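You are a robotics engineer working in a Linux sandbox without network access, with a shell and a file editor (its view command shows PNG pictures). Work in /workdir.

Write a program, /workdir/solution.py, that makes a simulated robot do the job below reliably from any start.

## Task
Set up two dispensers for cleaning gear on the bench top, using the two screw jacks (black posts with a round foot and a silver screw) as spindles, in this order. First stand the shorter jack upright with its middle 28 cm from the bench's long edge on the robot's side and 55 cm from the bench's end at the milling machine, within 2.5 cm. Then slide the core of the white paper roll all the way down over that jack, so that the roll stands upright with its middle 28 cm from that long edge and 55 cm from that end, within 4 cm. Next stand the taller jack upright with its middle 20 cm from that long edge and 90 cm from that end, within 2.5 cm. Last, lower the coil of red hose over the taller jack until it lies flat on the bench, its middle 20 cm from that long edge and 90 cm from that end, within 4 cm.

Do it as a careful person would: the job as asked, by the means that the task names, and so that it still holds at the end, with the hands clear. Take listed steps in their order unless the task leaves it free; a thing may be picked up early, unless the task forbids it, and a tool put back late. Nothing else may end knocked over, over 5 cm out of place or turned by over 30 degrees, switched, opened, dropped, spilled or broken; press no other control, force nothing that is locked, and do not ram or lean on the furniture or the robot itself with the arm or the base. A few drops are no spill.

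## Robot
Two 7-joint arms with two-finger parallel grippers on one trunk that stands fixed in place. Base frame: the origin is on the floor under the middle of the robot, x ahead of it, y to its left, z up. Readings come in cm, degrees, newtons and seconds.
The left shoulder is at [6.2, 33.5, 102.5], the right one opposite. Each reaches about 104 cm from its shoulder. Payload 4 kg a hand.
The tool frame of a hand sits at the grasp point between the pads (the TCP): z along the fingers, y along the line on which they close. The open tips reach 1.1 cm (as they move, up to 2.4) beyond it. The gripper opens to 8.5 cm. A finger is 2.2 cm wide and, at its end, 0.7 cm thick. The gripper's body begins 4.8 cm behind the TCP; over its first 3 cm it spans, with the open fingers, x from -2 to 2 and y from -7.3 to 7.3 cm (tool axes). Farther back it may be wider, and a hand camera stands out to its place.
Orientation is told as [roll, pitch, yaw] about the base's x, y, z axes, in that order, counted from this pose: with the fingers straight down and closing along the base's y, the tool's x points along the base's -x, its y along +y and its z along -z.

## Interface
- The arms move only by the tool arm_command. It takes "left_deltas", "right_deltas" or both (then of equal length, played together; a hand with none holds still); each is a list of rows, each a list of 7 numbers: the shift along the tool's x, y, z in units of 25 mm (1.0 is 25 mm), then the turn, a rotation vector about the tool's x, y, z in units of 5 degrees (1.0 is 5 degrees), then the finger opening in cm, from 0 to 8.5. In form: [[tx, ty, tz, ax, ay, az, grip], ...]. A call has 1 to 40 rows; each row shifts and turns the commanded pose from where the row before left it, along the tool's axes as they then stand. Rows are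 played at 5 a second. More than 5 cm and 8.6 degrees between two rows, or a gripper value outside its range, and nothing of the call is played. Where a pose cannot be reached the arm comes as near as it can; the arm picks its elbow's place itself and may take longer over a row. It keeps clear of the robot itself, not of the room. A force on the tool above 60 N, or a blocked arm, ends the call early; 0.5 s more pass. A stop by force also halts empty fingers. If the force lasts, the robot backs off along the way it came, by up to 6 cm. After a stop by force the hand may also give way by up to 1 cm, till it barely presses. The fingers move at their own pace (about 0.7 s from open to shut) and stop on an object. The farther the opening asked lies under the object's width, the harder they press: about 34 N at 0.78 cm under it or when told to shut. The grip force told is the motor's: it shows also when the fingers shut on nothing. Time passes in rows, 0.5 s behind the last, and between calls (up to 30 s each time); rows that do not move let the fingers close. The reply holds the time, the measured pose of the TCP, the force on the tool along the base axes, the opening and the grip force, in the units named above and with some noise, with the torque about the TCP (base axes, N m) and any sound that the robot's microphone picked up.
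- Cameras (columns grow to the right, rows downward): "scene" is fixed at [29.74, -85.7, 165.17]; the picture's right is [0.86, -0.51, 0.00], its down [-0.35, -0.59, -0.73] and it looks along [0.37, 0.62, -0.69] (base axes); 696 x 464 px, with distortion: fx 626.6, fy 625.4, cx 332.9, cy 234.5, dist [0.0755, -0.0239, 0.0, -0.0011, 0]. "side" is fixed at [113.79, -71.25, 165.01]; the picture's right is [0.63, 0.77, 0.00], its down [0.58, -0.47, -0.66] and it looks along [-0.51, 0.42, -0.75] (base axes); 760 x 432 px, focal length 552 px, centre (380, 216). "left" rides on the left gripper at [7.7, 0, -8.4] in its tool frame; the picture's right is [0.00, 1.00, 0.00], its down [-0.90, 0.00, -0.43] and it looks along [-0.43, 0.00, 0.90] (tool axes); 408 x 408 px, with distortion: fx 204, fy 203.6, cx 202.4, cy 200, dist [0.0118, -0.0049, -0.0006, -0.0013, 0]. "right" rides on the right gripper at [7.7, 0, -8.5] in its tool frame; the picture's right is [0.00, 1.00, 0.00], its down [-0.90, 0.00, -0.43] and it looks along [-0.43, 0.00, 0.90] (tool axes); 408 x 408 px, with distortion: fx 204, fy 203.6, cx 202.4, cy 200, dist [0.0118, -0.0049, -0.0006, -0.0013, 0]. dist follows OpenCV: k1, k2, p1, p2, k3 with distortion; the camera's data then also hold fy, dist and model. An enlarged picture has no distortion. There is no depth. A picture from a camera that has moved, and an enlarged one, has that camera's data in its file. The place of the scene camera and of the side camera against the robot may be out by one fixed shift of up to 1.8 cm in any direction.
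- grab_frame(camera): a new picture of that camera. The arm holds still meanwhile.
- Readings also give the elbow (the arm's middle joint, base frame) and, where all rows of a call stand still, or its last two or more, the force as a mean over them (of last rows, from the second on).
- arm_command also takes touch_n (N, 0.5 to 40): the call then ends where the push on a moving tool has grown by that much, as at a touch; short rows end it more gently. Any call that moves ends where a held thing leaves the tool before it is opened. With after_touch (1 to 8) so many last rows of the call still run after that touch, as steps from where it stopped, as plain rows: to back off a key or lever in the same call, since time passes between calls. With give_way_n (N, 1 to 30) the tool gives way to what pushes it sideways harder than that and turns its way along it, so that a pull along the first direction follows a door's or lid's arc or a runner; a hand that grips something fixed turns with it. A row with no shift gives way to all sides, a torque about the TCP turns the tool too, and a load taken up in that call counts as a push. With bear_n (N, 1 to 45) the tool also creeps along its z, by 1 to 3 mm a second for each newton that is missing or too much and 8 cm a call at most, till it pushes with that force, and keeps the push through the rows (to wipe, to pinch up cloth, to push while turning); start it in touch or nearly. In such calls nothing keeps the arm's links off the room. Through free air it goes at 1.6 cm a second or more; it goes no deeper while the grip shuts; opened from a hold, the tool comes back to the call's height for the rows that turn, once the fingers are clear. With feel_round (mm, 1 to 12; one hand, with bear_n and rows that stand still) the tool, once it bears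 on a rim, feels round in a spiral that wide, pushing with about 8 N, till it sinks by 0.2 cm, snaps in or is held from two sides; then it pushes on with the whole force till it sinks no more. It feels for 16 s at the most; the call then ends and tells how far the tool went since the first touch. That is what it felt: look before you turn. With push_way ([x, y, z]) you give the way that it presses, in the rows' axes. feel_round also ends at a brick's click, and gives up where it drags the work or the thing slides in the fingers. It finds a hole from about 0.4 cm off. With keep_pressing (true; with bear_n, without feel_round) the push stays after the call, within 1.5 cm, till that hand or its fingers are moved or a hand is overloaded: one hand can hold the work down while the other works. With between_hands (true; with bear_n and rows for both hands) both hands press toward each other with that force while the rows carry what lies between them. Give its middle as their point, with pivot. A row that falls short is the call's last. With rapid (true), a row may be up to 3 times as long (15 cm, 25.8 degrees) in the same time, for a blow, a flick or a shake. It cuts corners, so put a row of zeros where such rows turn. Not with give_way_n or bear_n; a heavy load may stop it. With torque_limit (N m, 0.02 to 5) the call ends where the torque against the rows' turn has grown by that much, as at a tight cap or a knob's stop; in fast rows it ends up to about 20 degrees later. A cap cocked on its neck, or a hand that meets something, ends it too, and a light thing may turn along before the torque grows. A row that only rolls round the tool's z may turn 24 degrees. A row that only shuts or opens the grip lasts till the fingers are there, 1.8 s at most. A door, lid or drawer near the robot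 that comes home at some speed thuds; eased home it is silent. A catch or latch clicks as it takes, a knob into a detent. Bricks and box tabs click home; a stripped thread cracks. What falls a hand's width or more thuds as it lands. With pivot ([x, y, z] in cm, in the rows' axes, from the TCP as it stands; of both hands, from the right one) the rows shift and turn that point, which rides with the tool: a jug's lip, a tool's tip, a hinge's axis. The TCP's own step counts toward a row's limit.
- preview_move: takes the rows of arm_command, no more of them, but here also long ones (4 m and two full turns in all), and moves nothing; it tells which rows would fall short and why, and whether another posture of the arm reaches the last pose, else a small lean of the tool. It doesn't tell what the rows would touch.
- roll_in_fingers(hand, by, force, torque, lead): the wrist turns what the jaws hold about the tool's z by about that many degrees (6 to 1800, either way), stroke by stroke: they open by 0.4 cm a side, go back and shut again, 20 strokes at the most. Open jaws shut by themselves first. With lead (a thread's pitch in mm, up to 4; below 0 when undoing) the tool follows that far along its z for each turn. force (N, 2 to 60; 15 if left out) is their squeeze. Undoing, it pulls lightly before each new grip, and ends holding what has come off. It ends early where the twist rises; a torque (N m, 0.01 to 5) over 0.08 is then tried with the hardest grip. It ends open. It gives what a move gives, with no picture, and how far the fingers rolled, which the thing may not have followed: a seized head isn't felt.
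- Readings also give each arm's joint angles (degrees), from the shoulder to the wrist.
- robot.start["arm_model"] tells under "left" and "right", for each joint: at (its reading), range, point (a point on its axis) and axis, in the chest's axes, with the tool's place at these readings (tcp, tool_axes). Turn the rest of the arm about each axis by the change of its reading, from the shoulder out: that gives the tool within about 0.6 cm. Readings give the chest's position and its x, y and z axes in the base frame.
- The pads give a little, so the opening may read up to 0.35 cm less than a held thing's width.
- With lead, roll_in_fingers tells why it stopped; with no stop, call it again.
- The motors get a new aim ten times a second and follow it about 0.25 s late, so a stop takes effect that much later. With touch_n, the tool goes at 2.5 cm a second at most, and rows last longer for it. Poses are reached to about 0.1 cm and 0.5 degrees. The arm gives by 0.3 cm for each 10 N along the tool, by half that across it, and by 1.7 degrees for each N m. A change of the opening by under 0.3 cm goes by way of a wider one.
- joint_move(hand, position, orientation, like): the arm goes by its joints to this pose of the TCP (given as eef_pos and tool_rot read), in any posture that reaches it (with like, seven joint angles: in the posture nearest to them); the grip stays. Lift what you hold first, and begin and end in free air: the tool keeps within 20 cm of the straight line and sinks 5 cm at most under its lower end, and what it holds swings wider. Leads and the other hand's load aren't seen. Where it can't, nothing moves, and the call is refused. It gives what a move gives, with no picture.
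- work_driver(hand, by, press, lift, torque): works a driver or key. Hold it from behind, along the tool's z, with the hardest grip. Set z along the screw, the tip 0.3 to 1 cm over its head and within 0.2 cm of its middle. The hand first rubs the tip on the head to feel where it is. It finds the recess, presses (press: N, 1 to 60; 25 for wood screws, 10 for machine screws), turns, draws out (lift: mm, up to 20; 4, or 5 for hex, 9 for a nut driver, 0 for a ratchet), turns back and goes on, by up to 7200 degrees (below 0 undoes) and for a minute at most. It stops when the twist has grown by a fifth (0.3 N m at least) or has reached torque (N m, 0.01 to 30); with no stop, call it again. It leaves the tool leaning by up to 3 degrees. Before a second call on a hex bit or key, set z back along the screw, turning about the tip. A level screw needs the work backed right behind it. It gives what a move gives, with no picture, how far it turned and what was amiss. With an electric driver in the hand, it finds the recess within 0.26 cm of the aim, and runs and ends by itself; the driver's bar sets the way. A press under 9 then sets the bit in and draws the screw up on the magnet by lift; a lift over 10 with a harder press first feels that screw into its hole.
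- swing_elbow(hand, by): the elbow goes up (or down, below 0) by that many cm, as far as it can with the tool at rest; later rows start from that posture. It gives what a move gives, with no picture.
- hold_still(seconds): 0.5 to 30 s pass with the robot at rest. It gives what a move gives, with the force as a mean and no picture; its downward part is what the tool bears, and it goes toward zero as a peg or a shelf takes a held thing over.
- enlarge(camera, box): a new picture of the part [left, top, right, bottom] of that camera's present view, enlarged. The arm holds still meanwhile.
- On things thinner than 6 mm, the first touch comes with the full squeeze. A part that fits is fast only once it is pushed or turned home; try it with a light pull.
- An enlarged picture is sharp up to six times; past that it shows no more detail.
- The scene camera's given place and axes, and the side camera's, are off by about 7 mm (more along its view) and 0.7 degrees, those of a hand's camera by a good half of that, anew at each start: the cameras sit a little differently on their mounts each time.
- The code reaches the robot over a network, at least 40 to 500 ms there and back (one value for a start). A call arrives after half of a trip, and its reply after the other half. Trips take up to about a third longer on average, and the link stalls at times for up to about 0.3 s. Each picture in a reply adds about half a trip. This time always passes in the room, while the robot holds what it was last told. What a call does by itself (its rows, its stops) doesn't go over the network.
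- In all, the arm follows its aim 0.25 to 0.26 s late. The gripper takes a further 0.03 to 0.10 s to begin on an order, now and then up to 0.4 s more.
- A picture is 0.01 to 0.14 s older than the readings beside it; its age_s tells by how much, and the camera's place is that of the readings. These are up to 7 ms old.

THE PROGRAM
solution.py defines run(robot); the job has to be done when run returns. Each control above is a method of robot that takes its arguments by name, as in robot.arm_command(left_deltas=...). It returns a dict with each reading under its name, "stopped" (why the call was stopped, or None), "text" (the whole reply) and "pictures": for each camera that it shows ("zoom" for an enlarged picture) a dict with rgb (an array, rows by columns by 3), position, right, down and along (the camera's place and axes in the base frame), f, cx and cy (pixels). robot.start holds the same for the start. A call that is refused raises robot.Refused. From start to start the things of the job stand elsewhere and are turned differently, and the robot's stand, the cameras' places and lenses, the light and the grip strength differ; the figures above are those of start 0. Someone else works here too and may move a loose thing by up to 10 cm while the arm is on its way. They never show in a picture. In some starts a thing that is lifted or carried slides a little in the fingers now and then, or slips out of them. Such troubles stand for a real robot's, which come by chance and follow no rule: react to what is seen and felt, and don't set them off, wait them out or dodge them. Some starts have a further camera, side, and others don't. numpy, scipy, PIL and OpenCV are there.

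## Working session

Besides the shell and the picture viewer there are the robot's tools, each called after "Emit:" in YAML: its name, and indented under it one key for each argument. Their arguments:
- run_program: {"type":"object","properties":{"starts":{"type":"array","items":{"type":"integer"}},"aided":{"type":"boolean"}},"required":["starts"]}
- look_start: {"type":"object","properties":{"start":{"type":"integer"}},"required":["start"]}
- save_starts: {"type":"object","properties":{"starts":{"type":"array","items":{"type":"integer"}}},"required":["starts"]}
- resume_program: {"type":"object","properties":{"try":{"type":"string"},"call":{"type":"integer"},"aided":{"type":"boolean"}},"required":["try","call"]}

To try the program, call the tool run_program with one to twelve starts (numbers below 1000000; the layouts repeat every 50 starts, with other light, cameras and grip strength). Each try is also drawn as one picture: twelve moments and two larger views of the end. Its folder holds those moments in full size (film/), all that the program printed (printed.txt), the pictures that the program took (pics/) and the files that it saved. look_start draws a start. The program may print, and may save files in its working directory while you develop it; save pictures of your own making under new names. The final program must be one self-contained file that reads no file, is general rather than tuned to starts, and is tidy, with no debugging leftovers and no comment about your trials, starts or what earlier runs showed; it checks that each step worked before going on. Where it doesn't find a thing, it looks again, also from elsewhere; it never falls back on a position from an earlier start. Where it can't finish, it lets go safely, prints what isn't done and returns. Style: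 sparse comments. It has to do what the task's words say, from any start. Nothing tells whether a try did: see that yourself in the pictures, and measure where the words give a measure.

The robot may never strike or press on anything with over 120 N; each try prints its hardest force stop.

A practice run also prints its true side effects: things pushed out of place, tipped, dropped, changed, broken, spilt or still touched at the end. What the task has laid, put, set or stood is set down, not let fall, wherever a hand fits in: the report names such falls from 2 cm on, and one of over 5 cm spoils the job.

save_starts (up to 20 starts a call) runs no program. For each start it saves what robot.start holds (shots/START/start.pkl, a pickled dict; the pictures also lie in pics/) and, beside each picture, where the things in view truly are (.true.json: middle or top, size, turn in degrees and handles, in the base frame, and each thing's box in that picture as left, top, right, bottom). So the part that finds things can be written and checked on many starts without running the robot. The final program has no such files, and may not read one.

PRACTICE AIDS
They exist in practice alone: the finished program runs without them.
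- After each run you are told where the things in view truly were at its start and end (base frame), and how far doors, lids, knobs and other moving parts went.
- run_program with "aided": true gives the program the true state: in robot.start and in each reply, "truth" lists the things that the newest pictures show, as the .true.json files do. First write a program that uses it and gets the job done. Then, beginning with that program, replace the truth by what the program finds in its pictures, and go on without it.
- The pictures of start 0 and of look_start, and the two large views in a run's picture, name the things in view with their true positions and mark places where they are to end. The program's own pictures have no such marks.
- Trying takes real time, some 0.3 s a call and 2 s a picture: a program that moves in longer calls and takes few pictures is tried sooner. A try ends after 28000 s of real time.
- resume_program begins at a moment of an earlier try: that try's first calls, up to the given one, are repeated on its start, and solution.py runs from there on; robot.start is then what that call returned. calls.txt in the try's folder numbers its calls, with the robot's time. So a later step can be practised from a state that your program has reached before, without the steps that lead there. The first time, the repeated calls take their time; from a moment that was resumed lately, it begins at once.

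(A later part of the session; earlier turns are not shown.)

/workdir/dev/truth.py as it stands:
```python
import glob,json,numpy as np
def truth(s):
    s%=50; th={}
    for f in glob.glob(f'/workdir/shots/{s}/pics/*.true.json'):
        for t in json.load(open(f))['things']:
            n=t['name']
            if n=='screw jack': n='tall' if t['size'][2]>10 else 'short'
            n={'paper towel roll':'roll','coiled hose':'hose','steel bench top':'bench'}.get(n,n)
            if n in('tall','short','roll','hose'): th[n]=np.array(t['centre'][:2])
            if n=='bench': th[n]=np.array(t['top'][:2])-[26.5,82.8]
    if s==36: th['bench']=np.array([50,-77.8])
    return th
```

```bash
cd /workdir && cat src/c_job.py
```

```text
# ---------------------------------------------------------------- the bench

# Distances from the bench's long edge and from its end, in the order of the steps.
GOALS = {SHORT: (28, 55), ROLL: (28, 55), TALL: (20, 90), HOSE: (20, 90)}
SPINDLES = {ROLL: SHORT, HOSE: TALL}
# Where hands keep out, from the bench's corner: the mill's panel, the mill, the tools on the bench.
KEEP_OUT = [((-8, -40, 11), (46, 19, 90)), ((-8, -40, -5), (110, 1, 90)),
            ((-2, 133, -5), (75, 180, 26)), ((34, 103, -5), (75, 180, 12))]
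# The core comes to rest on the jack's foot, this high over the bench.
SEAT = 2.1
SEEN, SURE = 0.5, 0.75


class Scene:
    """What the pictures have shown of the bench and the things on it."""

    def __init__(self):
        self.bench = None
        self.things = {}

    def on_bench(self, x, y):
        return self.bench.pos + self.bench.rot @ (x, y, 0)

    def others(self, *names):
        return [thing for name, thing in self.things.items() if name not in names]

    def obstacles(self, *without):
        if not self.things:
            return []
        return [*self.others(*without), *(Box(self.bench.pos + low, self.bench.pos + high) for low, high in KEEP_OUT)]

    def encircles(self, name, foot=None):
        """Whether the thing is a roll or coil that, with its foot there, is round its jack."""
        if name not in SPINDLES:
            return False
        jack = self.things[SPINDLES[name]]
        foot = self.things[name].pos if foot is None else foot
        return jack.lean < 10 and flat_distance(foot, jack.pos) < SHAPES[name].rings[0, 2]

    def free_spots(self, name, room):
        """Places, the nearest first, where the thing can stand with so much room round it."""
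        thing = self.things[name]
        spots = [np.r_[thing.pos[:2], BENCH_Z]]
        spots += [self.on_bench(x, y) for x in range(10, 37, 4) for y in range(36, 124, 4)]
        axis = np.outer(np.linspace(1, thing.shape.height, 6), UP)
        return [spot for spot in sorted(spots, key=lambda spot: flat_distance(spot, thing.pos))
                if all(other.gap(spot + axis).min() > thing.shape.radius + room for other in self.obstacles(name))]

    def learn(self, views, mounts):
        """Finds the bench and the things, and measures how the hand cameras sit."""
        self.bench = find_bench(views)
        if self.bench is None:
            raise Setback("the bench's corner wasn't found")
        things = {name: self.search([standing(SHAPES[name], UP)], views)[0] for name in (HOSE, ROLL)}
        jacks = self.search([standing(SHAPES[SHORT], UP)], views)[:2]
        fit([self.bench, *things.values(), *jacks], views, reaches=(2, 1.5, 1, 0.6), mounts=mounts)
        things[SHORT], things[TALL] = sorted(jacks, key=lambda jack: tallness(jack, views, things.values()))
        things[TALL].shape = SHAPES[TALL]
        for mount in mounts:
            mount[:] = 0
        fit([self.bench, *things.values()], views, mounts=mounts)
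        for name, thing in things.items():
            if support(thing, views, [other for other in things.values() if other is not thing]) < SEEN:
                for mount in mounts:
                    mount[:] = 0
                raise Setback(f"the {name} wasn't found")
        self.things = things

    def search(self, models, views):
        return candidates(models, views, self.on_bench(0, 15), self.on_bench(62, 130), 5)

    def recognise(self, name, trials, views, enough=SEEN):
        """The trial pose that the pictures bear out best, if any."""
        others = self.others(name)
        twin = self.things.get({SHORT: TALL, TALL: SHORT}.get(name))
        best = None
        for trial in trials:
            if name in SPINDLES and trial.lean < 45:
                trial.freedom = np.array(PROPPED)
                fit([trial], views, others)
                if trial.pos[2] < BENCH_Z + 1:
                    trial = standing(trial.shape, trial.middle)
            fit([trial], views, others)
            score = support(trial, views, others)
            if score > enough and not (twin and flat_distance(trial.pos, twin.pos) < 4):
                best, enough = trial, score
            if enough > SURE:
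                break
        return best

    def find_near(self, name, views):
        """The thing where it was last known to be, or not far from there."""
        known = self.things[name]
        trials = [copy.copy(known)]
        if name == ROLL and flat_distance(known.pos, self.things[SHORT].pos) < 8:
            trials += [Thing(known.shape, self.things[SHORT].pos + height * UP) for height in (SEAT, SHORT_POST)]
        return self.recognise(name, trials, views, 0.8 * SEEN) or self.recognise(
            name, candidates([standing(known.shape, UP)], views, known.middle - 14, known.middle + 14, 3), views)

    def find_anywhere(self, name, views):
        shape, last = SHAPES[name], self.things[name].middle
        found = self.recognise(name, self.search([standing(shape, UP)], views), views)
        if found or name == HOSE:
            return found
        fallen = [lying(shape, azimuth) for azimuth in range(0, 180 if name == ROLL else 360, 12)]
        return self.recognise(name, candidates(fallen, views, last - 20, last + 20, 6), views) or self.recognise(
            name, self.search(fallen, views), views)

    def update(self, missing, views, finder):
        """Looks for the missing things and returns those that weren't found."""
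        left = []
        for name in missing:
            roll = self.things[ROLL]
            if name == SHORT and ROLL not in left and roll.lean < 10 and roll.pos[2] > BENCH_Z + 1:
                found = self.things[SHORT] if flat_distance(roll.pos, self.things[SHORT].pos) < 0.8 else standing(
                    SHAPES[SHORT], roll.pos)
            else:
                found = finder(name, views)
            if found:
                self.things[name] = found
            else:
                left.append(name)
        return left

    def confirm(self, name, view, tolerance):
        """Measures the thing anew, and makes sure that neither it nor one near it was moved."""
        known = self.things[name]
        found = self.recognise(name, [copy.copy(known)], [view], 0.7 * SEEN)
        if not found or flat_distance(found.middle, known.middle) > tolerance:
            raise Setback(f"the {name} isn't where it was")
        self.things[name] = found
        for other, thing in self.things.items():
            hidden = other == SHORT and self.encircles(ROLL)
            if other != name and not hidden and flat_distance(thing.pos, known.pos) < 35:
                found = self.find_near(other, [view])
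                if found and flat_distance(found.middle, thing.middle) > 2.5:
                    raise Setback(f"the {other} isn't where it was")


# ---------------------------------------------------------------- grips

# Tilt is counted from the thing's axis; offset leads from its foot to the TCP: ahead, to the left, up.
Grip = namedtuple("Grip", "tilt offset opening run_in handicap")
Plan = namedtuple("Plan", "arm grip pick put")


def core_grip(tilt):
    """One finger goes into the roll's core, as deep as its slanting width fits there."""
    sin, cos, tan = (f(np.radians(tilt)) for f in (np.sin, np.cos, np.tan))
    depth = min(max((3.0 - 2.2 * cos) / tan, 3.0 * sin * cos), 3.0)
    span = depth * tan + min(depth / tan, 2.2 * cos)
    ahead = depth * tan - span / 2 + 1.1 * cos - 2.15 * sin
    return Grip(tilt, (ahead, -3.45, 23 - depth + 1.1 * sin + 2.15 * cos), 5.7, 7, 0.08 * tilt)


def grips(name, threading):
    """Ways to hold an upright thing."""
    if name == HOSE:
        return [Grip(tilt, (0, side * 11.5, 3.7), 7.0, 12, 0.04 * tilt) for tilt in (0, 10, 20) for side in (-1, 1)]
    if name == ROLL:
        return [core_grip(tilt) for tilt in range(10, 36 if threading else 60, 2)]
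    return [Grip(tilt, (0, 0, SHAPES[name].height - 1.4), WIDE, 10, 0.03 * abs(tilt - 25))
            for tilt in range(10, 75, 5)]


def grip_poses(thing, azimuths, grip):
    offsets = turn(np.outer(azimuths, UP)) @ grip.offset
    return np.c_[thing.pos + offsets @ thing.rot.T, azimuths, np.full(len(azimuths), grip.tilt), 0 * azimuths]


def fallen_grips(thing):
    """For a thing on its side: poses that hold an end, each with the point of the other end's rim on the bench."""
    shape = thing.shape
    if shape is SHAPES[ROLL]:
        for foot, axis in ((thing.pos, thing.axis), (thing.top, -thing.axis)):
            for grip in map(core_grip, (20, 30, 40, 50)):
                for side in (-1, 1):
                    ahead, left, up = grip.offset
                    point = foot + up * axis - ahead * UP + side * left * np.cross(UP, axis)
                    yield np.r_[point, azimuth_of(-axis), 90 - grip.tilt, 0], foot - shape.radius * UP
        return
    for turned, tilt, bank in itertools.product((0, 180), (0, 10, 20, 30, 40), (0, -8, 8)):
        pose = backed(np.r_[thing.top - thing.axis, azimuth_of(thing.axis) + turned, tilt, bank], PAD)
        pose[2] = BENCH_Z + 0.2 + 2.3 * np.cos(np.radians(tilt)) + 1.1 * np.sin(np.radians(tilt)) + 0.04 * abs(bank)
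        pose[3] = azimuth_of(heading(pose[3]))
        yield pose, thing.pos - shape.radius * UP


def raising_arc(pick, rim, rise, swing, tilt):
    """Poses that lift the held end about the rim by rise, while the hand swings and comes to that tilt."""
    share = np.linspace(0, 1, 13)
    held = backed(pick, -PAD)[:3] - rim
    lift = turn(np.outer(share * rise, unit(np.cross(held, UP))))
    points = rim + np.einsum("nij,nj->ni", turn(np.outer(share * swing, UP)), lift @ held)
    return backed(np.c_[points, np.linspace(pick[3:], (pick[3] + swing, tilt, 0), len(share))], PAD)


# ---------------------------------------------------------------- the job

HOMES = {"right": (55, -30, 115, 0, 20, 0), "left": (55, 24, 115, 0, 20, 0)}
RESTS = {"right": (44, -40, 115, 0, 15, 0), "left": (44, 40, 115, 0, 15, 0)}
SIDE_VIEWS = [("left", (66, 14, 110, -42, 50, 0)), ("right", (64, -20, 112, 32, 48, 0)),
              ("right", (68, -27, 112, -15, 50, 0)), ("right", (66, -26, 101, -48, 58, 0))]
VIEW_CHANGES = np.array([(0, 0, 0, 0, 0, 0), (5, 6, 1, -10, -5, 0), (-6, -3, 2, 10, 4, 0)])
SAFE_Z = 106.0
CARRY = 2.5
ROUNDS = 24


class Job:
    def __init__(self, robot):
        self.setbacks = (Setback, robot.Refused)
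        self.arms = {side: Arm(robot, side) for side in ("right", "left")}
        self.scene = Scene()
        self.placed = set()
        self.failed_picks = []
        self.failed_surveys = 0

    def other_arm(self, arm):
        return next(other for other in self.arms.values() if other is not arm)

    def obstacles(self, arm):
        return [other for other in self.scene.obstacles() if other is not arm.load] + [self.other_arm(arm).hand]

    def fits(self, arm, pose):
        return arm.slack(pose[None]) > 0 and arm.clearance(pose[None], self.obstacles(arm), arm.width) > 1

    # ------------------------------------------------------------ moving and looking

    def travel(self, arm, goal):
        """Goes there on a free path; just over the bench a load is carried slowly and stops at a touch."""
        goal = np.array(goal, float)
        if np.abs(goal - arm.pose).max() < 0.7:
            return
        path = arm.find_path(goal, self.obstacles(arm))[1:]
        arm.check_reach(*path)
        if not arm.load:
            arm.move(*path)
            return
        for pose in path:
            if arm.load.pos[2] + min(pose[2] - arm.pose[2], 0) > BENCH_Z + 2 * CARRY:
                arm.move(pose, step=2.5)
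            elif not arm.move(pose, step=1, touch=4):
                raise Setback("the load touched something")

    def retire(self, arm, pose):
        """Takes the empty hand up to that pose, and the arm into its easy posture."""
        pose = np.array(pose, float)
        if abs(arm.pose[3]) < 170 or self.scene.things:
            try:
                self.travel(arm, pose)
            except Setback as setback:
                print("Going round:", setback)
        if np.abs(pose - arm.pose).max() > 2:
            arm.move(raised(arm.pose, 112 - arm.pose[2]))
            if arm.pose[1] < -45:
                arm.move(np.r_[36, -42, 114, arm.pose[3:]])
        if np.abs(pose - arm.pose).max() > 2 or arm.twisted:
            arm.swing_to(pose)

    def survey(self):
        """Brings the places of all things up to date, with more views while one is missing."""
        scene = self.scene
        views = [arm.look() for arm in self.arms.values()]
        missing = [HOSE, ROLL, TALL, SHORT]
        self.failed_surveys += 1
        for side, pose in [*SIDE_VIEWS, (None, None)]:
            if scene.things:
                missing = scene.update(missing, views, scene.find_near)
            if not missing or not side:
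                break
            arm, pose = self.arms[side], pose + VIEW_CHANGES[(self.failed_surveys - 1) % len(VIEW_CHANGES)]
            self.retire(self.other_arm(arm), RESTS[self.other_arm(arm).side])
            if self.fits(arm, pose):
                self.travel(arm, pose)
                views.append(arm.look())
        if not scene.things:
            scene.learn(views, [arm.mount for arm in self.arms.values()])
        elif missing := scene.update(missing, views, scene.find_anywhere):
            raise Setback(f"the {missing[0]} wasn't found")
        self.failed_surveys = 0

    # ------------------------------------------------------------ planning

    def doubt(self, picks):
        """How many picks like each of these have gone wrong."""
        return sum(np.all(np.abs(picks - failed) < (3, 3, 3, 15, 6, 6), axis=-1) for failed in self.failed_picks)

    def lifts(self, name, goal):
        """How high the thing has to be raised where it is, and over the goal."""
        feet = self.scene.things[name].pos, goal
        around = [self.scene.encircles(name, foot) for foot in feet]
        return [self.scene.things[SPINDLES[name]].top[2] + CARRY - foot[2] if here and not all(around) else CARRY
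                for foot, here in zip(feet, around)]

    def plan(self, name, goal, *without):
        """The roomiest way to take the upright thing to the goal."""
        thing, there = self.scene.things[name], Thing(SHAPES[name], goal)
        ignored = (name, *without, SPINDLES.get(name) if self.scene.encircles(name, goal) else None)
        if any(other.gap(thing.shape.surface() + goal).min() < 1 for other in self.scene.others(*ignored)):
            return None
        swings = np.arange(-130, 131, 10.0) if name == HOSE else np.arange(-80, 81, 10.0)
        obstacles, lifts = self.scene.obstacles(name, *without), self.lifts(name, goal)
        best, top = None, -np.inf
        for arm, grip in itertools.product(self.arms.values(), grips(name, max(lifts) > CARRY)):
            ends = []
            for end, lift in zip((thing, there), lifts):
                poses = grip_poses(end, azimuth_of(end.pos - arm.shoulder) + swings, grip)
                route = np.vstack([poses, backed(poses, grip.run_in / 2), backed(poses, grip.run_in),
                                   raised(poses, lift)])
                room = arm.clearance(route, obstacles, grip.opening).reshape(4, -1).min(0)
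                slack = arm.slack(route).reshape(4, -1).min(0)
                merit = room.clip(None, 4) + 0.3 * slack.clip(None, 3) - 0.03 * abs(end.pos[1] - arm.shoulder[1])
                merit -= (0.003 if name == HOSE else 0.02) * np.abs(swings) + self.doubt(poses)
                ends.append((poses, np.where((room > 1) & (slack > 0), merit, -np.inf)))
            (picks, pick_merit), (puts, put_merit) = ends
            merits = pick_merit[:, None] + put_merit - 0.01 * np.abs(picks[:, 3:4] - puts[:, 3]) - grip.handicap
            i, j = np.unravel_index(np.argmax(merits), merits.shape)
            if merits[i, j] > top:
                best, top = Plan(arm, grip, picks[i], puts[j]), merits[i, j]
        return best

    def plan_raising(self, name, *without):
        """The easiest way to raise the fallen thing by one end; it turns between the pads as it rises."""
        thing, obstacles = self.scene.things[name], self.scene.obstacles(name, *without)
        options = []
        for pick, rim in fallen_grips(thing):
            for swing, tilt in itertools.product(range(-120, 121, 30), range(0, 51, 10)):
                slip = (90 - pick[4] + tilt) if name == ROLL else abs(tilt - pick[4])
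                cost = 0.02 * abs(swing) + 0.05 * slip + 0.3 * abs(pick[5]) + self.doubt(pick)
                options.append((cost, pick, rim, swing, tilt))
        for _, pick, rim, swing, tilt in sorted(options, key=lambda option: option[0]):
            arc = raising_arc(pick, rim, thing.lean, swing, tilt)
            route = np.vstack([backed(pick, 7), arc, backed(arc[-1], 7)])
            for arm in sorted(self.arms.values(), key=lambda arm: flat_distance(arm.shoulder, rim)):
                if arm.slack(route).min() > 0 and arm.clearance(route, obstacles, 5.7).min() > 0.7:
                    return Plan(arm, Grip(pick[4], None, 5.7, 7, 0), pick, arc)
        return None

    # ------------------------------------------------------------ handling

    def take(self, name, plan, onward):
        """Closes the fingers on the thing, if the arm can go on from there; returns how far it was off."""
        arm, grip, scene = plan.arm, plan.grip, self.scene
        planned = scene.things[name]
        self.failed_picks.append(plan.pick)
        self.retire(self.other_arm(arm), RESTS[self.other_arm(arm).side])
        above = arm.viewpoint(planned.middle, plan.pick[3], max(grip.tilt, 34), SAFE_Z, self.obstacles(arm))
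        if above is not None:
            self.travel(arm, above)
            scene.confirm(name, arm.look(), 1.5)
        if arm.opening != grip.opening:
            arm.set_grip(grip.opening)
        self.travel(arm, backed(plan.pick, grip.run_in))
        scene.confirm(name, arm.look(), 1.5)
        held = (plan.pick[:3] - planned.pos) @ planned.rot
        pick = np.r_[scene.things[name].pos + scene.things[name].rot @ held, plan.pick[3:]]
        ready = backed(pick, grip.run_in)
        arm.check_reach(ready, pick, *onward)
        arm.move(ready, step=1)
        try:
            if not arm.move(pick, step=0.5, touch=2.5) and np.linalg.norm((arm.pose - pick)[:3]) > 0.5:
                raise Setback(f"the hand met something on its way to the {name}")
            scene.confirm(name, arm.look(), 1.5 if name == HOSE else 0.8)
            self.placed.discard(name)
            arm.set_grip(0.0)
            if not 1.6 < arm.width < 4.4:
                arm.set_grip(grip.opening)
                raise Setback(f"the grip on the {name} failed")
        except Setback:
            arm.move(ready, step=1)
            raise
        self.failed_picks.pop()
        return pick - plan.pick

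    def lower(self, arm, foot):
        """Lowers the load until it rests on something; returns how far above that foot it did."""
        touch = {SHAPES[HOSE]: 10, SHAPES[ROLL]: 3}.get(arm.load.shape, 5)
        pose = arm.pose_for(foot)
        if arm.pose[2] < pose[2] + 4 or arm.move(raised(pose, 3), step=0.5, touch=touch):
            arm.move(raised(pose, -1.5), step=0.15, touch=touch)
        return arm.pose[2] - pose[2]

    def release(self, arm, grip):
        arm.set_grip(grip.opening)
        arm.move(backed(arm.pose, grip.run_in), step=1)

    def measure_over_jack(self, arm, azimuths):
        """Measures the held roll against its jack, the other hand looking on from these directions."""
        roll, jack, helper = self.scene.things[ROLL], self.scene.things[SHORT], self.other_arm(arm)
        views = []
        for azimuth in azimuths:
            pose = helper.viewpoint(jack.top + 3 * UP, azimuth, 64, 99, self.obstacles(helper))
            if pose is not None:
                self.travel(helper, pose)
                views.append(helper.look())
        others = self.scene.others(ROLL, SHORT)
        fit([roll, jack], [*views, arm.look()], others, reaches=(2.5, 2, 1.5, 1, 0.6, 0.35, 0.25))
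        arm.hold(roll)
        if min(support(roll, views, [jack, *others]), support(jack, views, [roll, *others])) < SEEN:
            raise Setback("the roll and its jack can't be made out")

    def thread_roll(self, arm):
        """Brings the core down over the jack's head and post."""
        jack = self.scene.things[SHORT]
        azimuths = [-30, -80]
        for shift in (0, 0.5, -0.5, 1.0, 0, -0.5):
            self.measure_over_jack(arm, azimuths)
            azimuths.reverse()
            foot = jack.pos + shift * arm.hand.rot[:, 1] * (1, 1, 0)
            arm.move(arm.pose_for(np.r_[foot[:2], arm.load.pos[2]]), step=0.4)
            if arm.move(arm.pose_for(foot + (SEAT + 2) * UP), step=0.12, touch=2.5):
                return
            arm.move(raised(arm.pose, 1.2), step=0.4)
        raise Setback("the core doesn't go over the jack")

    def transfer(self, name, goal, plan):
        arm = plan.arm
        lift, drop = self.lifts(name, goal)
        self.take(name, plan, [raised(plan.pick, lift), raised(plan.put, drop), plan.put])
        thing = self.scene.things[name]
        if name == ROLL:
            thing.squash, thing.freedom = 0.18, np.array(PINCHED)
        arm.hold(thing)
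        arm.move(raised(arm.pose, lift), step=0.8)
        self.travel(arm, arm.pose_for(goal + drop * UP, plan.put[3]))
        if name == ROLL and drop > CARRY:
            self.thread_roll(arm)
            goal = np.r_[thing.pos[:2], goal[2]]
        elif not arm.move(arm.pose_for(goal + drop * UP), step=0.5, touch=4):
            raise Setback("the load touched something")
        if self.lower(arm, goal) > 4:
            raise Setback("the load met something on its way down")
        self.release(arm, plan.grip)
        thing.pos[2] = goal[2]

    def raise_fallen(self, name, plan):
        arm, thing = plan.arm, self.scene.things[name]
        arc = plan.put + self.take(name, plan, plan.put[3::3])
        arm.set_grip(arm.width - LIGHT_GRIP)
        for pose in arc[1:]:
            arm.move(pose, step=0.8)
        self.release(arm, plan.grip)
        self.scene.things[name] = standing(thing.shape, backed(arc[-1], -PAD))

    def make_room(self, name, planner, goal):
        """Puts aside what is in the way or, with nothing in the way, brings the thing itself nearer."""
        things = self.scene.things
        loose = [other for other in things if other != name and other not in self.placed and things[other].lean < 45]
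        culprit = next((other for other in loose if planner(other)), name)
        thing = things[culprit]
        for room in (8, 4) if thing.lean < 45 else ():
            for spot in self.scene.free_spots(culprit, room):
                apart = flat_distance(spot, goal) - SHAPES[name].radius - thing.shape.radius
                plan = apart > room and flat_distance(spot, thing.pos) > 5 and self.plan(culprit, spot)
                things[culprit] = standing(thing.shape, spot)
                helps = plan and planner()
                things[culprit] = thing
                if helps:
                    return self.transfer(culprit, spot, plan)
        raise Setback(f"no room to handle the {name}")

    def do_step(self, name):
        for fallen, thing in self.scene.things.items():
            if thing.lean > 45:
                if plan := self.plan_raising(fallen):
                    return self.raise_fallen(fallen, plan)
                return self.make_room(fallen, lambda *without: self.plan_raising(fallen, *without), thing.middle)
        goal = self.scene.things[SHORT].pos + SEAT * UP if name == ROLL else self.scene.on_bench(*GOALS[name])
        if plan := self.plan(name, goal):
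            self.transfer(name, goal, plan)
            self.placed.add(name)
        else:
            self.make_room(name, lambda *without: self.plan(name, goal, *without), goal)

    def put_aside(self, arm):
        """Sets down what the hand still holds, on the nearest free spot."""
        name = next(name for name, thing in self.scene.things.items() if thing is arm.load)
        if self.scene.encircles(name):
            jack = self.scene.things[SPINDLES[name]]
            arm.move(raised(arm.pose, max(jack.top[2] + CARRY - arm.load.pos[2], 0)), step=0.8)
        for spot in self.scene.free_spots(name, 1.5):
            pose = arm.pose_for(spot + CARRY * UP)
            if self.fits(arm, pose):
                if flat_distance(spot, arm.load.pos) > 0.1:
                    self.travel(arm, pose)
                break
        self.lower(arm, np.r_[arm.load.pos[:2], BENCH_Z])
        self.release(arm, grips(name, False)[0])

    def clear_hands(self):
        for arm in self.arms.values():
            if arm.load:
                self.put_aside(arm)
            elif self.scene.things and arm.pose[2] < SAFE_Z - 8:
                arm.move(backed(arm.pose, 6), step=1)
        for arm in self.arms.values():
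            self.retire(arm, HOMES[arm.side])

    def undone(self):
        for name in [name for name in GOALS if name in self.placed]:
            thing = self.scene.things[name]
            off = flat_distance(thing.middle, self.scene.on_bench(*GOALS[name]))
            if name in SPINDLES:
                good = (off < 3.4 and SPINDLES[name] in self.placed and self.scene.encircles(name)
                        and thing.pos[2] < BENCH_Z + (SEAT if name == ROLL else 0) + 1.5)
            else:
                good = off < 2.0
            if not good or thing.lean > 8:
                self.placed.discard(name)
        return [name for name in GOALS if name not in self.placed]

    def work(self):
        for rounds_left in range(ROUNDS, -1, -1):
            try:
                self.clear_hands()
                if self.failed_surveys > len(VIEW_CHANGES):
                    return
                self.survey()
                if not self.undone():
                    return
                if rounds_left:
                    self.do_step(self.undone()[0])
            except self.setbacks as setback:
                print("Trying again:", setback)


def run(robot):
    job = Job(robot)
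    job.work()
    for name in job.undone():
        print(f"Not done: the {name} isn't in its place.")
```

```bash
cd /workdir && ls dev runs 2>/dev/null | head -80; cat dev/build.sh; cat dev/hooks.py; cat dev/x_pinch.py; cat dev/fake.py; cat dev/lg.sh
```

```text
dev:
build.sh
fake.py
geo.py
hooks.py
kin.py
lg.sh
m.png
mlib.py
mont.py
offl.py
showrun.py
sq.py
sq2.py
stat.py
summ.py
t1.py
t2.py
t3.py
t4.py
thr.py
truth.py
x_pinch.py
x_probe.py

runs:
004_start1
005_start32
006_start1
007_start1
008_start1
009_start32
009_start35
009_start7
009_start9
010_start24
010_start34
010_start46
010_start7
011_start3
012_start0
012_start11
012_start5
012_start7
013_start0
013_start13
013_start20
013_start32
013_start5
013_start9
014_start0
014_start5
015_start0
015_start5
016_start0
016_start50
#!/bin/bash
cd /workdir
if [ "$1" = final ]; then cat src/a_vision.py src/b_motion.py src/c_job.py > solution.py
else cat src/a_vision.py src/b_motion.py src/c_job.py dev/hooks.py $2 > solution.py; fi
python3 -m pyflakes solution.py 2>/dev/null | grep -v redefinition; python3 -c "import ast;ast.parse(open('solution.py').read())"; wc -l solution.py


# ================= dev hooks
import time, traceback, builtins
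np.set_printoptions(precision=2, suppress=True, linewidth=220)
_log = open('log.txt', 'w')
def L(*a): _log.write(' '.join(map(str, a)) + '\n'); _log.flush()
def print(*a):
    L('!!', *a)
    if 'Not done' in a[0]: builtins.print(*a)
_NAME = {id(v): k for k, v in SHAPES.items()}
def _nm(t): return _NAME.get(id(t.shape), '?').split()[0] if t.shape is not BenchTop else 'bench'
_TR = {}; _JOB = []
class _Proxy:
    def __init__(s, r): s._r = r; s.start = r.start; s.Refused = r.Refused; s.n = 0; s.cmd = {}
    def __getattr__(s, k):
        f = getattr(s._r, k)
        def g(**kw):
            s.n += 1
            r = f(**kw)
            if k in ('grab_frame', 'enlarge'):
                L(f'  #{s.n} pic', kw['camera'])
                tr = r.get('truth')
                if tr:
                    if isinstance(tr, dict): tr = tr.get('things', tr)
                    for t in tr:
                        n = t['name']
                        if n == 'screw jack': n = 'tall' if max(t['size']) > 10 else 'short'
                        n = {'paper towel roll': 'paper', 'coiled hose': 'hose'}.get(n, n)
                        if n in ('tall', 'short', 'paper', 'hose'):
                            v = (tuple(t['centre']), tuple(t['size']))
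                            if n not in _TR or np.abs(np.subtract(_TR[n], v)).max() > 0.12: L('     TRUE', n, v[0], v[1])
                            _TR[n] = v
            elif k == 'preview_move':
                if 'every row' not in r['text']: L(f'  #{s.n} preview', r['text'][:400])
            else:
                h = kw.get('hand') or ('left' if 'left_deltas' in kw else 'right')
                p = pose_of(r[h + '_eef_pos'], Rotation.from_euler('xyz', r[h + '_tool_rot'], degrees=True).as_matrix() @ READING_AXES)
                if k == 'joint_move': s.cmd[h] = [np.array(kw['position']), Rotation.from_euler('xyz', kw['orientation'], degrees=True).as_matrix() @ READING_AXES]
                elif k == 'arm_command' and h in s.cmd:
                    c = s.cmd[h]
                    for row in kw[h + '_deltas']: c[0] = c[0] + c[1] @ row[:3] * 2.5; c[1] = c[1] @ turn(np.array(row[3:6]) * 5)
                    if r['stopped']: s.cmd[h] = [p[:3].copy(), axes_of(p)]
                d = (p - pose_of(*s.cmd[h])) if h in s.cmd else np.zeros(6)
                pc = 99
                if _JOB and _JOB[0].scene.bench:
                    j = _JOB[0].scene; e = np.array(r[h + '_elbow'], float); w = backed(p, HAND_LENGTH)[:3]
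                    pc = (Box(j.bench.pos + (-7, -40, 11), j.bench.pos + (46, 17, 90)).gap(np.linspace(e, w, 8)) - 5).min()
                if pc < 6: L(f'     PANEL {pc:.1f}', r[h + '_elbow'])
                L(f"  #{s.n} t{r['t']:.0f} {k[:3]} {h[0]}{len(kw.get(h + '_deltas', []))} {p.round(1)} w{r[h + '_grip_width']} F{np.round(r.get(h + '_mean force', r[h + '_ft_force']), 1)} q{np.round(r[h + '_joint angles']).astype(int)} d{d}",
                  ('touch%s' % kw['touch_n']) if 'touch_n' in kw else '', (r['stopped'] or '')[:60], r.get('heard') or '')
            return r
        return g
def _desc(t):
    if t is None: return 'None'
    n = _nm(t); e = ''
    if n in _TR: e = f" err{t.middle[:2] - _TR[n][0][:2]}"
    return f"{n} {t.pos}" + (f" ax{t.axis[:2]} sq{t.squash:.2f}" if t.lean > 0.01 else '') + e
_support = support
def support(thing, views, others=()):
    v = _support(thing, views, others)
    if thing.shape is not UPPER_POST: L(f'     sup {v:.2f} v{len(views)}', _desc(thing))
    return v
def _wrap(cls, name, show):
    f = getattr(cls, name)
    def g(self, *a, **k):
        L('>', name, *[x for x in a if isinstance(x, str)]) if show is None else None
        t0 = time.process_time(); r = f(self, *a, **k)
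        if show: L('<', name, f'{time.process_time() - t0:.1f}s', show(self, a, r))
        return r
    setattr(cls, name, g)
for _n in ('survey', 'do_step', 'make_room', 'take', 'lower', 'thread_roll', 'raise_fallen', 'put_aside'): _wrap(Job, _n, None)
_wrap(Scene, 'learn', lambda s, a, r: f"bench {s.bench.pos} {azimuth_of(s.bench.rot[:, 0]):.2f} mounts {a[1][0]} {a[1][1]}")
_wrap(Scene, 'find_anywhere', lambda s, a, r: _desc(r))
_wrap(Job, 'plan', lambda s, a, r: f"{a[0]} {a[1]} " + (f"{r.arm.side} tilt {r.grip.tilt} pick {r.pick} end {r.put[3]:.0f}" if r else 'None'))
_wrap(Job, 'plan_raising', lambda s, a, r: f"{a[0]} " + (f"{r.arm.side} pick {r.pick} end {r.put[-1]}" if r else 'None'))
_fp = Arm.find_path
def _find_path(s, g, o):
    r = _fp(s, g, o)
    if len(r) > 2: L('< path', ' '.join(str(p[:5].round().astype(int)) for p in r[1:-1]))
    return r
Arm.find_path = _find_path
_init = Job.__init__
def _i(self, r): _JOB[:] = [self]; _init(self, r)
Job.__init__ = _i
_run = run
def run(robot):
    try: _run(_Proxy(robot))
    except Exception: L(traceback.format_exc()); raise

# experiment: squash against pinch
def cg(tilt, S, cap):
    sin, cos, tan = (f(np.radians(tilt)) for f in (np.sin, np.cos, np.tan))
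    depth = min(max((S - 2.2 * cos) / tan, S * sin * cos), cap)
    span = depth * tan + min(depth / tan, 2.2 * cos)
    ahead = depth * tan - span / 2 + 1.1 * cos - 2.15 * sin
    return Grip(tilt, (ahead, -3.45, 23 - depth + 1.1 * sin + 2.15 * cos), 5.7, 7, 0.08 * tilt)
def _one(self, home, tilt, S, opening):
        sc = self.scene
        arm = self.arms['right']; helper = self.arms['left']
        grip = cg(tilt, S, 3.9)
        pick = grip_poses(sc.things[ROLL], np.array([azimuth_of(home - arm.shoulder)]), grip)[0]
        plan = Plan(arm, grip, pick, pick)
        sg = arm.set_grip
        arm.set_grip = lambda o: sg(opening if o == 0 else o)
        try: self.take(ROLL, plan, [])
        finally: del arm.set_grip
        w0 = arm.width
        roll = sc.things[ROLL]; roll.squash, roll.freedom = 0.14, np.array(PINCHED); arm.hold(roll)
        z0 = (roll.top - arm.pose[:3])[2]
        arm.move(raised(arm.pose, 3), step=0.8)
        for k in range(2):
            views = []
            for az in ((-30, -80) if k == 0 else (-80, -30)):
                pose = helper.viewpoint(roll.pos + 9 * UP, az, 56, 101, self.obstacles(helper))
                if pose is not None: self.travel(helper, pose); views.append(helper.look())
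            fit([roll], [*views, arm.look()], sc.others(ROLL), reaches=(2.5, 2, 1.5, 1, 0.6, 0.35, 0.25)); arm.hold(roll)
            way = unit(arm.hand.rot[:, 1] * (1, 1, 0)); fwd = np.cross(way, UP)
            r = arm.robot.hold_still(seconds=1)
            L('PROBE', tilt, S, opening, 'w', w0, arm.width, 'f', r['right_finger_force'], 'sup', round(_support(roll, views), 2), len(views), 'sq', round(roll.squash, 3), 'axis', np.degrees(roll.axis @ np.c_[fwd, way]).round(1), 'top-tcp', (roll.top - arm.pose[:3]) @ np.c_[fwd, way, UP], 'z0', z0.round(2))
            if k == 0:
                p = arm.pose.copy(); q = p - np.r_[4 * fwd, 0, 0, 0]; arm.move(q, raised(q, 5), q, p, step=2.5)
        arm.move(arm.pose_for(home + 2 * UP), step=0.5)
        self.lower(arm, home); self.release(arm, grip)
def _step(self, name):
    home = self.scene.things[ROLL].pos.copy()
    for a in ((15, 3.2, 0), (15, 3.2, 2.9), (15, 3.2, 3.2), (8, 3.2, 0), (8, 3.2, 3.2), (22, 3.3, 0), (22, 3.3, 3.0), (15, 2.8, 0)):
        try: _one(self, home, *a)
        except Setback as e: L('PROBE', a, e)
        self.clear_hands(); self.survey()
    raise SystemExit
Job.do_step = _step
ROUNDS = 1
_run2 = run
def run(robot):
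    try: _run2(robot)
    except SystemExit: pass
import sys,time; sys.path.insert(0,'/workdir/dev')
for f in('a_vision','b_motion','c_job'): exec(open(f'/workdir/src/{f}.py').read())
from truth import truth
np.set_printoptions(precision=1,suppress=True,linewidth=200)
KEY={SHORT:'short',TALL:'tall',ROLL:'roll',HOSE:'hose'}
class Fake:
    def __init__(s):
        s.p={h:np.array(HOMES[h][:3],float) for h in HOMES}; s.R={h:axes_of(HOMES[h]) for h in HOMES}; s.w={h:8.5 for h in HOMES}; s.start=s.rep(); s.rows=0; s.job=None
    def rep(s,stop=None):
        r={'chest position':[0,0,102.5],'stopped':stop}
        for h in HOMES: r.update({h+'_eef_pos':s.p[h].copy(),h+'_tool_rot':Rotation.from_matrix(s.R[h]@READING_AXES).as_euler('xyz',degrees=True),h+'_grip_width':s.w[h],h+'_elbow':[0,0,0],h+'_joint angles':[0]*7,h+'_ft_force':[0,0,0],h+'_mean force':[0,0,0]})
        return r
    def preview_move(s,**k): return {'text':'every row is in reach'}
    def joint_move(s,hand,position,orientation,like=None):
        s.p[hand]=np.array(position); s.R[hand]=Rotation.from_euler('xyz',orientation,degrees=True).as_matrix()@READING_AXES; return s.rep()
    def arm_command(s,touch_n=None,**k):
        (h,rows),=k.items(); h=h.split('_')[0]; arm=s.job.arms[h]
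        for r in rows:
            assert np.linalg.norm(r[:3])*2.5<=5 and np.linalg.norm(r[3:6])*5<=8.6
            s.p[h]=s.p[h]+s.R[h]@r[:3]*2.5; s.R[h]=s.R[h]@turn(np.array(r[3:6])*5); s.w[h]=max(r[6],2.6); s.rows+=1
            if touch_n and arm.load:
                z=(s.p[h]+s.R[h]@arm.load_pos)[2]; floor=72+(SEAT if arm.load.shape is SHAPES[ROLL] and s.job.encircles(ROLL) else 0)
                if z<floor: return s.rep('as was asked')
        return s.rep()
def go(seed,jit):
    T=truth(seed); rb=Fake(); job=rb.job=Job(rb); out=[]
    job.bench=Thing(BenchTop,np.r_[T['bench'],72]); job.things={n:Thing(SHAPES[n],np.r_[T[k],72]) for n,k in KEY.items()}
    rng=np.random.default_rng(seed+jit*100)
    while jit:
        n=list(KEY)[rng.integers(4)]; t=job.things[n].shifted(np.r_[heading(rng.uniform(0,360))*rng.uniform(6,10),np.zeros(4)])
        if t.pos[0]>T['bench'][0]+t.shape.radius and all(o.gap(t.shape.surface()+t.pos).min()>1 for o in job.obstacles(job.arms['left'],n)):
            job.things[n]=t; out.append(f"[{KEY[n]}{t.pos[:2]}]"); break
    def sv():
        for a in job.arms.values(): job.travel(a,HOMES[a.side])
    job.survey=sv; job.confirm=lambda *a:None
    def mo(arm,az):
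        h=job.other_arm(arm)
        for a in az:
            p=h.viewpoint(job.things[SHORT].top+3*UP,a,64,99,job.obstacles(h))
            if p is None: out.append('NOVIEW')
            else:
                job.travel(h,p)
                if p[4]<56: out.append(f'view{p[4]:.0f}')
    job.measure_over_jack=mo
    tr=job.transfer
    def transfer(name,goal,rise,plan):
        sw=plan.pick[3]-azimuth_of(plan.pick[:3]-plan.arm.shoulder)
        out.append(f"{KEY[name]}:{plan.arm.side[0]}{plan.grip.tilt}/{sw:.0f}"+('' if flat_distance(goal,job.on_bench(*GOALS[name]))<1 else '(park)')); tr(name,goal,rise,plan)
    job.transfer=transfer
    fp=Arm.find_path
    def find_path(arm,goal,obs):
        p=fp(arm,goal,obs); ps=sample(p,1.); c=arm.clearance(ps,obs,arm.width).min()
        if c<1 or arm.slack(ps).min()<-.3: out.append(f"c{c:.1f}s{arm.slack(ps).min():.1f}")
        if arm.load and p[:,2].max()>max(p[0,2],p[-1,2])+1: out.append('HIGH')
        return p
    Arm.find_path=find_path; t0=time.time()
    for i in range(8):
        try:
            job.let_go(); job.survey()
            if not job.undone(): break
            job.do_step(job.undone()[0])
        except Setback as e: out.append('!!'+str(e))
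    Arm.find_path=fp
    return f"{seed} {time.time()-t0:.0f}s "+' '.join(out)+(' UNDONE' if job.undone() else '')
if __name__=='__main__':
    from multiprocessing import Pool
    with Pool(2) as p:
        for r in p.starmap(go,[(s,int(sys.argv[1])) for s in range(int(sys.argv[2]),int(sys.argv[3]))]): print(r[:260])
#!/bin/bash
# lg.sh RUN [grep -E pattern] : compact log
cat /workdir/runs/$1/log.txt | grep -E "${2:-.}" | sed -E 's/ q\[[^]]*\]//; s/ d\[[^]]*\]//; s/  +/ /g; s/\[ /[/g; s/\. / /g; s/\.\]/]/g; s/ \]/]/g; s/stopped in row ([0-9]+) \((left|right) hand\): /STOP\1 /' | cut -c1-${3:-150}
```

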